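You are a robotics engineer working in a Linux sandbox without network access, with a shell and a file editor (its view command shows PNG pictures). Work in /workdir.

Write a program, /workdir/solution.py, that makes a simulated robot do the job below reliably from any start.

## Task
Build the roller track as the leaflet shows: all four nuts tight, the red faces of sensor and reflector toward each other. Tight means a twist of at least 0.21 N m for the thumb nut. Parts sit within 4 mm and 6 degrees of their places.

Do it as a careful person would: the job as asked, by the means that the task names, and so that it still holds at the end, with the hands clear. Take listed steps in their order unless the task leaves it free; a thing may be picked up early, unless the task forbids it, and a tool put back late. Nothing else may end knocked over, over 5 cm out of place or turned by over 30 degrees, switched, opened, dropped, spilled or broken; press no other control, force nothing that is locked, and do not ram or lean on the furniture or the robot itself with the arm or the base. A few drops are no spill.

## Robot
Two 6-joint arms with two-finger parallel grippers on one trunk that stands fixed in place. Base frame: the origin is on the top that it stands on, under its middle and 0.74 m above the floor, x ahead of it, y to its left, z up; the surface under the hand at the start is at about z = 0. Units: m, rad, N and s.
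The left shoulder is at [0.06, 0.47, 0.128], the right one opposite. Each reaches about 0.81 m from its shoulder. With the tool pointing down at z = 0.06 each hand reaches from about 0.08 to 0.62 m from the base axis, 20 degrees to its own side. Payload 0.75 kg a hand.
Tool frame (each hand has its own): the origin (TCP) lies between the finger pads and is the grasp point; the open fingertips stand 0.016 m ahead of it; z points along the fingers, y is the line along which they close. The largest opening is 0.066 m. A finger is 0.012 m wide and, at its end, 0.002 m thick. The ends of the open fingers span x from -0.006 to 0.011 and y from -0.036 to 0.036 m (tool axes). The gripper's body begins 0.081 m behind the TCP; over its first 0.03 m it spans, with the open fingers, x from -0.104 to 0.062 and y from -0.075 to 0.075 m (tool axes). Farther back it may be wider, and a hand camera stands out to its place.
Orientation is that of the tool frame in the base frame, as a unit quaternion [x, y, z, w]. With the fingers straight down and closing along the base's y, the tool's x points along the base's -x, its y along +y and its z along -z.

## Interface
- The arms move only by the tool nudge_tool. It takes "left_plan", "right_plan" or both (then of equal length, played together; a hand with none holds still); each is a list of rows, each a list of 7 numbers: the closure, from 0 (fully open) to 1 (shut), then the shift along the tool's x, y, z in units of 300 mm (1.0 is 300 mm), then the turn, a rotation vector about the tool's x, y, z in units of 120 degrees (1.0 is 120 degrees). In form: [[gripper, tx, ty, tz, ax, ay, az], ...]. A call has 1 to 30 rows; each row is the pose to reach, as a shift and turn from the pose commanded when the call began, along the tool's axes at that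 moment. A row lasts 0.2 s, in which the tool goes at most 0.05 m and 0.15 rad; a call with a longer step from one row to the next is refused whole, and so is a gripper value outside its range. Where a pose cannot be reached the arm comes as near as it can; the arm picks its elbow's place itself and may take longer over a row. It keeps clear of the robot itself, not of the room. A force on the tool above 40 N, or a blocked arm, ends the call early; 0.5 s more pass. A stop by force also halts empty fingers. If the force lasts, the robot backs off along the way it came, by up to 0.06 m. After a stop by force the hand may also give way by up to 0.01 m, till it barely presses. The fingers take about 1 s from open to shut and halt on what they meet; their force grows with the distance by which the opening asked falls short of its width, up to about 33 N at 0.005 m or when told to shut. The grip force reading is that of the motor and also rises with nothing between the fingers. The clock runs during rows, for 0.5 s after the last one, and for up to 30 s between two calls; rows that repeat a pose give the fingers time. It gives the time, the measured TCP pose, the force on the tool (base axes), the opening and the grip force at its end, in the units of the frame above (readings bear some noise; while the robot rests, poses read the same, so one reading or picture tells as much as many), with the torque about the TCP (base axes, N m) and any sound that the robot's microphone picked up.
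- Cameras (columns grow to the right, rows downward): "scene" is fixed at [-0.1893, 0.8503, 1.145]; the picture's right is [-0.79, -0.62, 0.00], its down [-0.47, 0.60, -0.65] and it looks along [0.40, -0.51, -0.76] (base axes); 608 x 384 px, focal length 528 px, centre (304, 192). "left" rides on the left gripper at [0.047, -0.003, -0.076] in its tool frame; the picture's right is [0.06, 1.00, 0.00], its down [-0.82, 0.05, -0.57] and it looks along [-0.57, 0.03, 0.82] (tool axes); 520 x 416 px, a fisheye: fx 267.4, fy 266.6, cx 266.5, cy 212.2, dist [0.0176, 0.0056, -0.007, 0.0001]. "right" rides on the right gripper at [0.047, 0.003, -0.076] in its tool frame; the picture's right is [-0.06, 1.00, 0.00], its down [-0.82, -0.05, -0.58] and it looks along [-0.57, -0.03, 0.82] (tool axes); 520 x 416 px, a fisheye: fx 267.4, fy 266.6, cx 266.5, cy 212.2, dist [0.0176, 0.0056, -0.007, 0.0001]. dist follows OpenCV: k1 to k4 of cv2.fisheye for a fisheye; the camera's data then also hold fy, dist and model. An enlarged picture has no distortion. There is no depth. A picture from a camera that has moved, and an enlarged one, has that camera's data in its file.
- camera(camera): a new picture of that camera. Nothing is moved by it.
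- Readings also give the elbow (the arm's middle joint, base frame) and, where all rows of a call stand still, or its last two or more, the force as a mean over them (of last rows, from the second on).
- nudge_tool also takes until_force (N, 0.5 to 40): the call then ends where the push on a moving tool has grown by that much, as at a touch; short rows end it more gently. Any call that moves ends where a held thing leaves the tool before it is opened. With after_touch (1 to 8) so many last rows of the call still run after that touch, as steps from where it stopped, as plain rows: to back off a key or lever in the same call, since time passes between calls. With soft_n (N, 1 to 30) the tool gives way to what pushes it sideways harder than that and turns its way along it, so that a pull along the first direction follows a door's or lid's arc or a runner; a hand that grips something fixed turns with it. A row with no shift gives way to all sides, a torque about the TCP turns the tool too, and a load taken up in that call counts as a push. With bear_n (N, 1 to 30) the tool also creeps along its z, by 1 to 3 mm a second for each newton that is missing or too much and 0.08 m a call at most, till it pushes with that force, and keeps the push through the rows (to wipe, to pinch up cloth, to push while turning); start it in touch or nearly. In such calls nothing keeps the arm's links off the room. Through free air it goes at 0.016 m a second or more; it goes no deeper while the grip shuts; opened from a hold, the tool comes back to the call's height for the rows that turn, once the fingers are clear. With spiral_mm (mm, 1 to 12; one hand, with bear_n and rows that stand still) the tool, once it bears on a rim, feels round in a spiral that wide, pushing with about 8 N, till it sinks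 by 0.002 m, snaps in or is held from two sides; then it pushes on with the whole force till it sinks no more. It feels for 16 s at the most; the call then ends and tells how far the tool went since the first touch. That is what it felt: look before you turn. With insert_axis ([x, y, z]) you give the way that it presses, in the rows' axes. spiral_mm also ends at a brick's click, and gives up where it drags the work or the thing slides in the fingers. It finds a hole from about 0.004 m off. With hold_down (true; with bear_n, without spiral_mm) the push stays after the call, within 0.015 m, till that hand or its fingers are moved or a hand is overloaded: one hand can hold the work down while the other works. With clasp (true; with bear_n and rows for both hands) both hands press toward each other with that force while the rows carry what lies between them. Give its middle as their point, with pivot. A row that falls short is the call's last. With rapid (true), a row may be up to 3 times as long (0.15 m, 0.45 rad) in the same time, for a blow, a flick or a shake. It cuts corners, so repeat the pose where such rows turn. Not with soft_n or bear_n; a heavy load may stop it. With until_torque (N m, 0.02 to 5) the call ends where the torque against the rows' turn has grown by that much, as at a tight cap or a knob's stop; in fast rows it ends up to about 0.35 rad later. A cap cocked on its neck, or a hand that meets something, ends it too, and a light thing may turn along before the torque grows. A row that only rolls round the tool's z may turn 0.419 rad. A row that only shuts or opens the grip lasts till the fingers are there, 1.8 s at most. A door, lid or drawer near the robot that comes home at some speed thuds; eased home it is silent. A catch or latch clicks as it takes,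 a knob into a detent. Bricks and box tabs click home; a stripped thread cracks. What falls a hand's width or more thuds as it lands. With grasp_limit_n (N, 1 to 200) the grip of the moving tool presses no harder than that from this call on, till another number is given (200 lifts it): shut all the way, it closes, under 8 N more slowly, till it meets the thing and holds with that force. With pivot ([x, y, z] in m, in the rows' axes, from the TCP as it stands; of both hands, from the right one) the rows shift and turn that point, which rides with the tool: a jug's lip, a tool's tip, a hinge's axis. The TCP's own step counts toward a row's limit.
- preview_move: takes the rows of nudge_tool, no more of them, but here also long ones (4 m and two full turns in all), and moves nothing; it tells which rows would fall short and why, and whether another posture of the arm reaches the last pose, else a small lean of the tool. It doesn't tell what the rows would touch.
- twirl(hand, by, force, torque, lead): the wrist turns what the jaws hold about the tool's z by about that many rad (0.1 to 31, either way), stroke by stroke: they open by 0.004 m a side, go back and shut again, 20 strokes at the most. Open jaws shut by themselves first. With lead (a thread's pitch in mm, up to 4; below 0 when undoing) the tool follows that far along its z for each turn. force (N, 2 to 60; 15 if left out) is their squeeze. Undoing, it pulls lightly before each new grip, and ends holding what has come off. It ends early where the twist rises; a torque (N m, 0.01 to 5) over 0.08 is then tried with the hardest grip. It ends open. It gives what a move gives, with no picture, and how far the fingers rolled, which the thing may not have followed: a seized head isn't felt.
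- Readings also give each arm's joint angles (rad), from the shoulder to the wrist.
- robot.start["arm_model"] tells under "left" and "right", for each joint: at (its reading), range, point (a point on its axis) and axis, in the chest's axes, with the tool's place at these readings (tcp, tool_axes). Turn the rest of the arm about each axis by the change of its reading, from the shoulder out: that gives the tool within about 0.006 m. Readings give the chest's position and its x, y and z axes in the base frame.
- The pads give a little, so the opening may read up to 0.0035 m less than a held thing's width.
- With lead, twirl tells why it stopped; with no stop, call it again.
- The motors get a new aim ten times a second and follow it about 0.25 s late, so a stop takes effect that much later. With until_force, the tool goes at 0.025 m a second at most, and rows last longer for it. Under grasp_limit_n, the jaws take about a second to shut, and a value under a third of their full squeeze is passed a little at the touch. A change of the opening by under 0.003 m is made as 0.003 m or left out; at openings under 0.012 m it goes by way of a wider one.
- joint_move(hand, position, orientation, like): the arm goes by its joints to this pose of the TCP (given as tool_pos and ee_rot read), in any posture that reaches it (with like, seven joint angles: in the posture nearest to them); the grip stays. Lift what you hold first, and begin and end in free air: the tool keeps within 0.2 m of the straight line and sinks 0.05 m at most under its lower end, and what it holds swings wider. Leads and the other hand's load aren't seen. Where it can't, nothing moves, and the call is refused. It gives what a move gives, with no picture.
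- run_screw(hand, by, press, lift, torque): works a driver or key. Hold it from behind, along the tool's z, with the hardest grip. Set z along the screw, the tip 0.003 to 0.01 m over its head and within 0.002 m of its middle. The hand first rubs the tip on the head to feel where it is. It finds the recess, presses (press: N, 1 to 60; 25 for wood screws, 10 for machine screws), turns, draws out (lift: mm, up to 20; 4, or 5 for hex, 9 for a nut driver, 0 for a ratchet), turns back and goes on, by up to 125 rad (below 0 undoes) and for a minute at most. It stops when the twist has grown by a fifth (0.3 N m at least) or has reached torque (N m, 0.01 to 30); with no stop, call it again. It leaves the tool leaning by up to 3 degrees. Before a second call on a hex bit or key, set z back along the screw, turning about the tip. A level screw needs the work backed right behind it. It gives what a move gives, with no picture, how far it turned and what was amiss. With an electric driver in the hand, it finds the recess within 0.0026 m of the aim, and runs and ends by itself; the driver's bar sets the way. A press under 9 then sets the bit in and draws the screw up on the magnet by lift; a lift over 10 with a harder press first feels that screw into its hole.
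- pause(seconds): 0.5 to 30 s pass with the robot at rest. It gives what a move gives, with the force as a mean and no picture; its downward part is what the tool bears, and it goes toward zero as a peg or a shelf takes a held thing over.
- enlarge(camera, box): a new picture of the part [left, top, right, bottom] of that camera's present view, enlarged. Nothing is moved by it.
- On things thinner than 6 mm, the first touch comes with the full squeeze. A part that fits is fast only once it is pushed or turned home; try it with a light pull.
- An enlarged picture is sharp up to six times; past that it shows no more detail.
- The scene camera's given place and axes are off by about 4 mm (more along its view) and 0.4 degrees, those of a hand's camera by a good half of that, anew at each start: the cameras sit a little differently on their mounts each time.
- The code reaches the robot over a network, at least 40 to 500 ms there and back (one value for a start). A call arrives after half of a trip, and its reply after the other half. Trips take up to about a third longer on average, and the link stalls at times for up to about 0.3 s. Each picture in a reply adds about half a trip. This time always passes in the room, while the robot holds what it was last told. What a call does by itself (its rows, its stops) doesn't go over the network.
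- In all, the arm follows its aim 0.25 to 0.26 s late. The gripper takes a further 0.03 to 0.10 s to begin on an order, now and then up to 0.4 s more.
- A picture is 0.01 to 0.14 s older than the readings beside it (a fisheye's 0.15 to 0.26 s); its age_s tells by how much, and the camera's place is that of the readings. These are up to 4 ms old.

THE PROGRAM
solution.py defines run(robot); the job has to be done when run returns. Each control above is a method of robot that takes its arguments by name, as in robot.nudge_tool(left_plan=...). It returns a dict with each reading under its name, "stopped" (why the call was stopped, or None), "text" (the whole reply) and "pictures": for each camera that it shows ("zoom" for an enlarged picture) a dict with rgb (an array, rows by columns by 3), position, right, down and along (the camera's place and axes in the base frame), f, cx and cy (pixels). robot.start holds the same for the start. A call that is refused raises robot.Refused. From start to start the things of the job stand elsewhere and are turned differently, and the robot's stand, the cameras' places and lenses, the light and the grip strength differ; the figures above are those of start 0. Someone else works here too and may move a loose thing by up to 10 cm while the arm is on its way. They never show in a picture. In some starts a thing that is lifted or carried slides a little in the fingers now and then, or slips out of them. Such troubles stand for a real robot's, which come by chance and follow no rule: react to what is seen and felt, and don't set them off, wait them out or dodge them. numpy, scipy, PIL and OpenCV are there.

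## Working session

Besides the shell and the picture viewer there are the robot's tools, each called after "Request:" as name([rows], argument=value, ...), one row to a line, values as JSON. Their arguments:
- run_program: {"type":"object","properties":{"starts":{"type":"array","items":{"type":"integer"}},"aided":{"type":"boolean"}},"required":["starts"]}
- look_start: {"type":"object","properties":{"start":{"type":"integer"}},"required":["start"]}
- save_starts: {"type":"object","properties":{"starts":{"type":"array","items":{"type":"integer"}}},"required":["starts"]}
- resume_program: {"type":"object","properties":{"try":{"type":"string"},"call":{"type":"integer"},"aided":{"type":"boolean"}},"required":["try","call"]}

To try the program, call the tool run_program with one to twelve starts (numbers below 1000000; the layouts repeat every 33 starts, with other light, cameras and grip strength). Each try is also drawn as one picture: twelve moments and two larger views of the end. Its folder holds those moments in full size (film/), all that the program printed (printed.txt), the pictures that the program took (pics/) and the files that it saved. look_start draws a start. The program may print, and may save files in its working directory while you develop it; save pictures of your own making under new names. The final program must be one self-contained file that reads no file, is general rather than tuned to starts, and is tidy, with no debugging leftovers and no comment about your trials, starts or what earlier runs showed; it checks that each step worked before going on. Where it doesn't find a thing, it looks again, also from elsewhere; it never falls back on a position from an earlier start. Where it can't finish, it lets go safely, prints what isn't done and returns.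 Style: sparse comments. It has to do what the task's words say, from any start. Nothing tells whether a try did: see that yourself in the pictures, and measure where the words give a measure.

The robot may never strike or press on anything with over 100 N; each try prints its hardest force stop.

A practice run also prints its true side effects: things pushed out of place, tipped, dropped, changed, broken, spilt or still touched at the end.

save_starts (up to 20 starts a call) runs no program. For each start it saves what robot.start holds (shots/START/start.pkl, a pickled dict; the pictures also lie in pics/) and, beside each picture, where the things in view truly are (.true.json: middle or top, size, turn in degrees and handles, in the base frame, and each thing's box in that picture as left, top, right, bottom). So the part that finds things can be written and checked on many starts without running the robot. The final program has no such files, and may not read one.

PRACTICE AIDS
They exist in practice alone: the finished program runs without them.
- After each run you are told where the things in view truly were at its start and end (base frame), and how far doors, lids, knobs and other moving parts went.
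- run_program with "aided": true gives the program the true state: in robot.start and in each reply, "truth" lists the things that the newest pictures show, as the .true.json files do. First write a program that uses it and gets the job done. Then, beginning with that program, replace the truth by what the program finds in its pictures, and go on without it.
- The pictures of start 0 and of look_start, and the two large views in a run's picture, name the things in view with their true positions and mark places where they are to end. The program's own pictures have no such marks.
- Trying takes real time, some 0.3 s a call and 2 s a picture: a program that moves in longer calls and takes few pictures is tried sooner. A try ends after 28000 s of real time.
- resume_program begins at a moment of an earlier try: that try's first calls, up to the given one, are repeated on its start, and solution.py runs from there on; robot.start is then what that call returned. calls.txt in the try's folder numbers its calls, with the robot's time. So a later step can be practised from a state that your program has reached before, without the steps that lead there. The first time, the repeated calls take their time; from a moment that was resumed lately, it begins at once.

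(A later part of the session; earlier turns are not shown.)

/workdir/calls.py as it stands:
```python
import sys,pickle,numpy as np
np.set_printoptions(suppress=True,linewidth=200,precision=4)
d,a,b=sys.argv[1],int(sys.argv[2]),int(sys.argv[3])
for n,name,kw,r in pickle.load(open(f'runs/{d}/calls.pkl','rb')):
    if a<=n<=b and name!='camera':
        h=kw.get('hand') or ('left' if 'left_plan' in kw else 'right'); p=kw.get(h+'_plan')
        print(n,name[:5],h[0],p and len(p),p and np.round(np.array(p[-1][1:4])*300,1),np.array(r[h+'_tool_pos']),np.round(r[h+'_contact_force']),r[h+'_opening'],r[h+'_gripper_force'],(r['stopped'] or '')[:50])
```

Request:
resume_program(try="021_start6", call=500, aided=true)

```text
start 6: the program ran to its end; ended at 1482 s after 259 calls; force stops 0; side effects: none; picture: runs/024_start6/film.png
truly, at the start (base frame, m): slotted rail middle [0.354, 0.154, 0.02], turned 0.0 degrees; guide strip middle [0.402, 0.242, 0.008], turned 1.0 degrees; slotted rail middle [0.444, 0.203, 0.02], turned -179.0 degrees; guide strip middle [0.372, 0.287, 0.008], turned -1.0 degrees; plain roller middle [0.3, -0.452, 0.024], turned -93.0 degrees; plain roller middle [0.232, -0.615, 0.014], turned 82.0 degrees; plain roller middle [0.595, -0.376, 0.014], turned -87.0 degrees; brake roller middle [0.305, -0.356, 0.024], turned -93.0 degrees; plain roller middle [0.302, -0.404, 0.024], turned -93.0 degrees; light sensor middle [0.497, 0.369, 0.038], turned -102.0 degrees; reflector middle [0.403, 0.379, 0.038], turned -139.0 degrees; end stop middle [0.316, 0.357, 0.031], turned 71.0 degrees; thumb nut middle [0.607, -0.469, 0.009], turned -127.0 degrees; thumb nut middle [0.477, -0.222, 0.009], turned -97.0 degrees; thumb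 nut middle [0.507, -0.441, 0.009], turned -5.0 degrees; roller cradle middle [0.302, -0.404, 0.014], turned -93.0 degrees
truly, at the end (base frame, m): slotted rail middle [0.262, -0.052, 0.032], turned -90.0 degrees; guide strip middle [0.262, -0.052, 0.06], turned -90.0 degrees; slotted rail middle [0.439, -0.052, 0.032], turned 90.0 degrees; guide strip middle [0.439, -0.052, 0.06], turned 90.0 degrees; plain roller middle [0.35, -0.004, 0.042], turned -90.0 degrees; plain roller middle [0.35, 0.044, 0.042], turned 90.0 degrees; plain roller middle [0.352, -0.147, 0.042], turned -90.0 degrees; brake roller middle [0.352, -0.099, 0.042], turned 90.0 degrees; plain roller middle [0.352, -0.052, 0.042], turned -90.0 degrees; light sensor middle [0.497, 0.369, 0.038], turned -102.0 degrees; reflector middle [0.403, 0.379, 0.038], turned -139.0 degrees; end stop middle [0.316, 0.357, 0.031], turned 71.0 degrees; thumb nut middle [0.607, -0.469, 0.009], turned -127.0 degrees; thumb nut middle [0.477, -0.222, 0.009], turned -97.0 degrees; thumb nut middle [0.438, -0.177, 0.077], turned 71.0 degrees; thumb nut middle [0.438, 0.073, 0.077], turned -13.0 degrees
calls 759 pics 14 t 1482.3
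```

```bash
cd /workdir; grep -v "in hand\|plate" runs/024_start6/log.txt | cut -c1-150
```

```text
500 == left nut -> nut 1 0.8 tilt 8
503 refine nut 55 0.98 [-0.5  1.3  0.2  0.1  0.1 -0.1]
505 refine nut 55 0.88 [-0.6 -0.2  0.2 -0.  -0.1 -0.2]
508 grip [-1.  -0.   0.4 -1.3 -1.2  4.1] [-1.1  0.1  0.9 -2.7 -2.4  5.6] 0.0307
518   above [ 0.  -0.8  4.5  0.  -0.7  4.4]
520   level 0.002 [-0.4 -0.5  2.2 -0.4 -0.4  2.3] [ 0.9 -0.7  5.6]
521   stroke 2.4 False 0.06 0.0307 20.5 [-15.2  14.2  -0.7] [1.1 0.9 1.4] [(0.084, -138.0)]
527 refine nut 55 0.87 [  -0.7    0.1    0.3    0.1   -0.  -285.9]
527   screw tilt 7 span 2.8
531   stroke 2.8 False 0.1 0.0304 7.3 [-12.   11.8  -5.6] [ 0.9  0.8 -1.8] [(0.083, 61.0)]
535 ! nudge_tool stopped in row 3 (left hand): the torque grew by the amount asked; the commanded pose is now the measured one
535   stroke 0.05 True -0.06 0.0307 9.2 [ 0.5 -1.9  0.9] [0.9 0.4 1.8] [(0.083, 58.0)]
539     pull 0.04 0.036 0.0
540     pull 0.08 0.071 0.08
541     pull 0.12 0.109 0.06
542     pull 0.16 0.153 0.04
543     pull 0.2 0.194 0.05
544     pull 0.24 0.237 0.05
545     pull 0.28 0.272 0.01
546     pull 0.32 0.315 0.01
547     pull 0.36 0.351 0.03
548     pull 0.4 0.392 0.02
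549     pull 0.44 0.432 0.07
550     pull 0.48 0.474 0.02
551     pull 0.52 0.514 0.02
552     pull 0.56 0.554 0.05
553     pull 0.6 0.597 0.02
554     pull 0.64 0.635 0.06
555     pull 0.68 0.672 0.03
556     pull 0.72 0.713 0.02
557     pull 0.76 0.755 0.02
558     pull 0.8 0.789 0.05
559     pull 0.84 0.828 0.06
560     pull 0.88 0.874 0.01
560   stroke 0.87 False 0.01 0.0298 20.2 [ 4.  -6.4 14.5] [ 1.3 -0.5  5.3] [(0.083, 18.0)]
564   stroke 2.79 False 0.05 0.0309 9.5 [-14.   12.5   0.4] [-0.9 -1.  -0.3] [(0.083, -144.0)]
568   stroke 2.8 False 0.05 0.0303 7.9 [-13.3  12.3   0.4] [-0.2 -0.6  0.3] [(0.082, 58.0)]
572   stroke 2.79 False 0.04 0.0309 9.4 [-2.9  3.6  2.8] [0.3 0.  0.1] [(0.082, -100.0)]
576   stroke 2.79 False 0.04 0.031 9.1 [-12.5  12.2   0.5] [ 0.9  0.6 -1.3] [(0.081, 100.0)]
580   stroke 2.8 False 0.05 0.0304 5.3 [-14.6  14.8  -0.8] [0.3 0.2 0.3] [(0.081, -61.0)]
584   stroke 2.79 False 0.04 0.0307 9.4 [-5.6  5.2  1.9] [ 0.3 -0.1  0.2] [(0.08, 141.0)]
588   stroke 2.79 False 0.01 0.031 8.8 [-12.6  12.    0.6] [-0.1 -0.3 -0.3] [(0.079, -18.0)]
592   stroke 2.8 False 0.09 0.0303 7.1 [-13.7  13.5   0.2] [ 0.4  0.4 -0.8] [(0.079, -180.0)]
596   stroke 2.8 False 0.03 0.0304 8.5 [-14.4  14.4   0.1] [ 0.6  0.1 -0. ] [(0.078, 22.0)]
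600   stroke 2.79 False 0.06 0.031 9.0 [-3.   1.3  2.3] [ 0.2 -0.2  0. ] [(0.078, -136.0)]
604   stroke 2.79 False 0.04 0.0304 7.7 [-13.1  13.5  -0.4] [ 1.1  0.8 -0.4] [(0.077, 63.0)]
608 ! nudge_tool stopped in row 24 (left hand): the held thing left the tool; the commanded pose is now the measured one
608   stroke 2.64 True -0.02 0.0286 0.6 [ 7.  -6.3  3.3] [ 5.3  6.2 -0.5] [(0.077, -7.0)]
612     pull 0.04 0.037 0.02
613     pull 0.08 0.064 0.13
614     pull 0.12 0.113 0.08
615     pull 0.16 0.151 0.1
616     pull 0.2 0.191 0.09
617     pull 0.24 0.234 0.11
618     pull 0.28 0.251 0.3
619     pull 0.32 0.294 0.29
620     pull 0.36 0.322 0.35
621     pull 0.4 0.36 0.38
622     pull 0.44 0.395 0.45
622   stroke 0.39 True 0.45 0.0301 19.7 [ 3.3 -6.1  9. ] [2.4 0.2 3.2] [(0.077, -13.0)]
624   turned 37.54382612700535
628 refine nut 56 0.84 [ 0.6 -0.3  0.3 -0.1 -0.2 39.9]
628 == right nut -> nut 2 0.0 tilt 0
631 refine nut 55 0.91 [ -0.3  -0.3   0.2  -0.    0.1 -19.1]
633 refine nut 57 0.57 [-0.   0.5  0.3  0.2 -0.  18.8]
636 grip [ 0.1  1.   0.1 -0.2  3.  -6.2] [-0.5  1.7  0.5 -5.4 -2.3 -1.2] 0.0307
646   above [ 0.5 -0.4  1.6  0.5 -0.2  1.6]
648   level 0.002 [0.1 0.2 1.2 0.1 0.4 1.2] [1.6 1.9 3. ]
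649   stroke 2.6 False 0.07 0.0307 20.2 [ 6.6  3.7 -9.1] [0.5 0.3 0.5] [(0.084, -58.0)]
655 refine nut 56 0.2 [  0.3  -0.1   0.   -0.   -0.  -26.9]
655   screw tilt 0 span 2.8
659   stroke 2.8 False 0.02 0.0306 6.7 [12.3  9.9  0.1] [0.2 0.2 0.5] [(0.083, 141.0)]
663   stroke 2.8 False 0.01 0.0303 7.2 [ 6.9  4.3 -8.3] [ 0.4  0.1 -0. ] [(0.083, -13.0)]
667   stroke 2.8 False 0.07 0.0303 8.0 [-11.9  -8.7   0.9] [-0.2 -1.4  0.1] [(0.082, -164.0)]
671   stroke 2.79 False 0.08 0.0303 7.9 [ 7.9  7.3 -8.5] [0.6 0.5 2.4] [(0.082, 48.0)]
675   stroke 2.8 False 0.02 0.0309 9.5 [3.9 3.2 5.2] [-0.1 -0.6  0.8] [(0.081, -112.0)]
679   stroke 2.79 False 0.05 0.031 9.2 [2.5 0.7 2.3] [ 0.6  0.4 -0.4] [(0.081, 88.0)]
683   stroke 2.8 False 0.05 0.0304 6.1 [-0.6 -0.3  6.4] [ 0.4 -0.  -1.2] [(0.08, -73.0)]
687   stroke 2.8 False 0.02 0.0304 7.9 [-4.4 -3.8  5.5] [-0.3 -1.6 -3.7] [(0.08, 137.0)]
691   stroke 2.8 False 0.03 0.0303 7.8 [7.8 5.7 0.5] [ 1.   1.2 -0.1] [(0.079, -14.0)]
695   stroke 2.8 False 0.07 0.0303 8.5 [15.8 11.6 -8.3] [ 1.   1.  -1.3] [(0.079, -163.0)]
699   stroke 2.8 False 0.05 0.0306 8.4 [3.7 2.4 7.1] [ 0.5 -0.  -0.9] [(0.078, 41.0)]
703   stroke 2.78 False 0.09 0.031 9.5 [-0.4 -1.1  2.3] [ 0.8  0.5 -0.7] [(0.078, -118.0)]
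707   stroke 2.76 False 0.25 0.0306 7.0 [  5.6   3.4 -10.8] [ 0.  -0.3  1.5] [(0.077, 83.0)]
711 ! nudge_tool stopped in row 27 (right hand): the torque grew by the amount asked; the commanded pose is now the measured one
711   stroke 2.69 True -0.03 0.0282 0.0 [3.  3.  1.5] [-4.4 24.4  1.8] [(0.077, 82.0)]
715     pull 0.04 0.042 -0.06
716     pull 0.08 0.066 0.11
717     pull 0.12 0.091 0.24
718     pull 0.16 0.126 0.34
719     pull 0.2 0.159 0.34
720     pull 0.24 0.2 0.41
721     pull 0.28 0.257 0.25
722     pull 0.32 0.288 0.33
723     pull 0.36 0.333 0.28
724     pull 0.4 0.37 0.27
725     pull 0.44 0.411 0.31
726     pull 0.48 0.454 0.25
727     pull 0.52 0.504 0.16
728     pull 0.56 0.542 0.25
729     pull 0.6 0.583 0.19
730     pull 0.64 0.627 0.16
731     pull 0.68 0.669 0.1
732     pull 0.72 0.696 0.29
733     pull 0.76 0.732 0.32
734     pull 0.8 0.761 0.38
735     pull 0.84 0.795 0.41
736     pull 0.88 0.831 0.44
736   stroke 0.83 False 0.44 0.0301 19.5 [6.1 3.6 0.3] [ 1.9 -0.3  1.5] [(0.077, 72.0)]
740 ! nudge_tool stopped in row 15 (right hand): the held thing left the tool; the commanded pose is now the measured one
740   stroke 1.45 True -0.02 0.0279 0.8 [-6.4 -4.7 -2.4] [-10.    7.9  -0.6] [(0.077, 71.0)]
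744     pull 0.04 0.026 0.13
745     pull 0.08 0.066 0.14
746     pull 0.12 0.114 0.1
747     pull 0.16 0.149 0.03
748     pull 0.2 0.197 0.01
749     pull 0.24 0.218 0.2
750     pull 0.28 0.249 0.31
751     pull 0.32 0.278 0.32
752     pull 0.36 0.314 0.3
753     pull 0.4 0.349 0.47
753   stroke 0.35 True 0.47 0.0301 19.8 [8.9 4.5 6. ] [ 0.3 -0.2  2.8] [(0.077, 71.0)]
755   turned 41.2951702510701
759 refine nut 54 0.7 [   0.4   -0.1    0.1    0.    -0.  -265.5]
```

```bash
cd /workdir; python calls.py 024_start6 532 548; python calls.py 024_start6 708 722
```

```text
532 nudge l 2 [0. 0. 0.] [0.4396 0.0721 0.0923] [-11.  11.  -4.] 0.0433 0.1 
533 nudge l 28 [-7.   0.4 -2. ] [0.4368 0.0673 0.0978] [-11.  15.  -3.] 0.0433 0.0 
534 nudge l 2 [0. 0. 0.] [0.4366 0.0675 0.0978] [-12.  15.   0.] 0.0307 9.2 
535 nudge l 28 [-4.4  3.   5.3] [0.4365 0.0677 0.0977] [ 0. -2.  1.] 0.0307 9.2 stopped in row 3 (left hand): the torque grew by t
536 nudge l 2 [0. 0. 0.] [0.436  0.0672 0.0974] [ 1. -2. -0.] 0.0428 0.1 
537 nudge l 2 [ 0.1 -3.5 -5.5] [0.4357 0.0645 0.1066] [-12.  15.  -2.] 0.0428 0.2 
538 nudge l 2 [0. 0. 0.] [0.4363 0.0673 0.1065] [-8.  8.  2.] 0.0298 19.8 
539 nudge l 2 [-0.1  5.2 15.4] [0.4365 0.0676 0.1028] [ 1. -5. 16.] 0.03 19.9 
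540 nudge l 2 [ 0.   0.1 -0. ] [0.4365 0.0677 0.1026] [ 1. -4. 15.] 0.0298 19.8 
541 nudge l 2 [ 0.4 -0.1 -0.1] [0.4366 0.0677 0.1024] [ 3. -5. 17.] 0.0298 20.0 
542 nudge l 2 [ 0.4 -0.1 -0.1] [0.4365 0.0678 0.1023] [-3.  3. 11.] 0.0298 19.7 
543 nudge l 2 [-0.8  0.5  0.1] [0.4368 0.0677 0.1021] [ 3. -5. 16.] 0.0298 20.2 
544 nudge l 2 [ 0.5 -0.2 -0.1] [0.4367 0.0678 0.102 ] [-12.  13.   9.] 0.0298 19.8 
545 nudge l 2 [ 0.5 -0.2 -0.1] [0.4367 0.0678 0.1019] [ 2. -4. 16.] 0.0298 20.0 
546 nudge l 2 [-0.9  0.7  0.2] [0.4368 0.0679 0.1017] [ 3. -4. 16.] 0.0298 20.0 
547 nudge l 2 [ 2.6 -1.9 -0.4] [0.4368 0.0679 0.1016] [ 1. -2. 14.] 0.0298 20.2 
548 nudge l 2 [ 0.1 -0.  -0. ] [0.4367 0.0679 0.1016] [ 3. -4. 15.] 0.0298 19.9 
708 nudge r 2 [0. 0. 0.] [ 0.434 -0.179  0.094] [ 9.  6. -2.] 0.0426 0.0 
709 nudge r 28 [3.1 3.8 9.2] [ 0.4383 -0.178   0.0924] [-4. -3.  1.] 0.0426 0.1 
710 nudge r 2 [0. 0. 0.] [ 0.4383 -0.178   0.0923] [-4. -4.  0.] 0.0306 7.5 
711 nudge r 28 [2.4 2.3 0.9] [ 0.4326 -0.155   0.0934] [3. 3. 2.] 0.0282 0.0 stopped in row 27 (right hand): the torque grew by
712 nudge r 2 [0. 0. 0.] [ 0.4324 -0.1553  0.0934] [-7. -6. -2.] 0.0432 0.1 
713 nudge r 27 [-19.1  15.5 -15. ] [ 0.4366 -0.1793  0.1006] [-1. -1. -4.] 0.0432 0.1 
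714 nudge r 2 [0. 0. 0.] [ 0.4364 -0.1792  0.1008] [ 1.  0. -0.] 0.03 20.1 
715 nudge r 2 [-1.4 -0.9 22.6] [ 0.4381 -0.1781  0.0971] [-9. -6. 12.] 0.03 19.9 
716 nudge r 2 [-0.   3.2  0.1] [ 0.4384 -0.1779  0.0967] [-4. -5. 13.] 0.0298 19.9 
717 nudge r 2 [-0.  -0.3 -0. ] [ 0.4387 -0.1778  0.0962] [-2. -3. 13.] 0.0298 20.0 
718 nudge r 2 [ 0.   0.9 -0. ] [ 0.4388 -0.1778  0.0961] [-3. -5. 13.] 0.0298 19.9 
719 nudge r 2 [0. 0. 0.] [ 0.4388 -0.1779  0.0961] [-12. -11.   9.] 0.0298 19.6 
720 nudge r 2 [0. 0. 0.] [ 0.4389 -0.1779  0.096 ] [-3. -5. 15.] 0.0298 20.2 
721 nudge r 2 [0. 0. 0.] [ 0.439  -0.1776  0.0956] [ 0. -1. 14.] 0.0301 20.0 
722 nudge r 2 [ 0.1 -0.  -0. ] [ 0.4392 -0.1776  0.0952] [-8. -8.  8.] 0.0303 20.0 
```

```bash
cd /workdir; cat vw.py; SC=1.5 COLS=2 python vw.py 024_start6 520 527 628 655
```

```text
from off import *
import sys
def loadviews(d):
    out={}
    for r in pickle.load(open(f'runs/{d}/views.pkl','rb')):
        a=FakeArm(r['arm']); a.offsets,a.mount,a.bench=r['offsets'],r['mount'],r['bench']
        v=object.__new__(View); v.arm=a
        for k in ('q','opening','rgb','focal','centre','dist','on_tool'): setattr(v,k,r[k])
        v.image=cv2.GaussianBlur(v.rgb.astype(np.float32),(0,0),.7); v.update(); v.r=r; out[r['n']]=v
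    return out
def studs(eye):
    e=Edges()
    for x,y in STUDS: e.hole(np.array([x,y,STUD_TOP]),.004,12); e.hole(np.array([x,y,PLATE_TOP]),.004,12)
    for x,y in PINS: e.hole(np.array([x,y,PIN_TOP]),.003,8)
    return e
def show(v,sc=2,parts=True):
    im=np.clip((v.rgb/(v.arm.bench if v.arm.bench is not None else 170))**.7*[150,170,150]*1.1,0,255).astype('u1')[...,::-1].copy(); im[v.free==0]=im[v.free==0]*.75
    im=cv2.resize(im,None,fx=sc,fy=sc,interpolation=cv2.INTER_CUBIC); r=v.r
    draw(v,plate_edges,r['plate'],im,(255,0,0),sc); draw(v,studs,r['plate'],im,(255,0,255),sc)
    if parts:
        for k,T,f in r['parts'] or []: draw(v,Part(k,T).edges,T,im,(0,160,0),sc)
    if r['held']: draw(v,Part(r['held'][0],np.eye(4)).edges,v.tool@inv(r['held'][1]),im,(0,0,255),sc)
    cv2.putText(im,str(r['n']),(4,16),0,.6,(0,255,255),2)
    return im
if __name__=='__main__':
    V=loadviews(sys.argv[1]); sc=float(os.environ.get('SC',1)); N=[int(n) for n in sys.argv[2:]]
    tile([show(V[n],2,not V[n].r['held']) for n in N],min(len(N),int(os.environ.get('COLS',2 if sc>1 else 3))),sc=sc/2)
```

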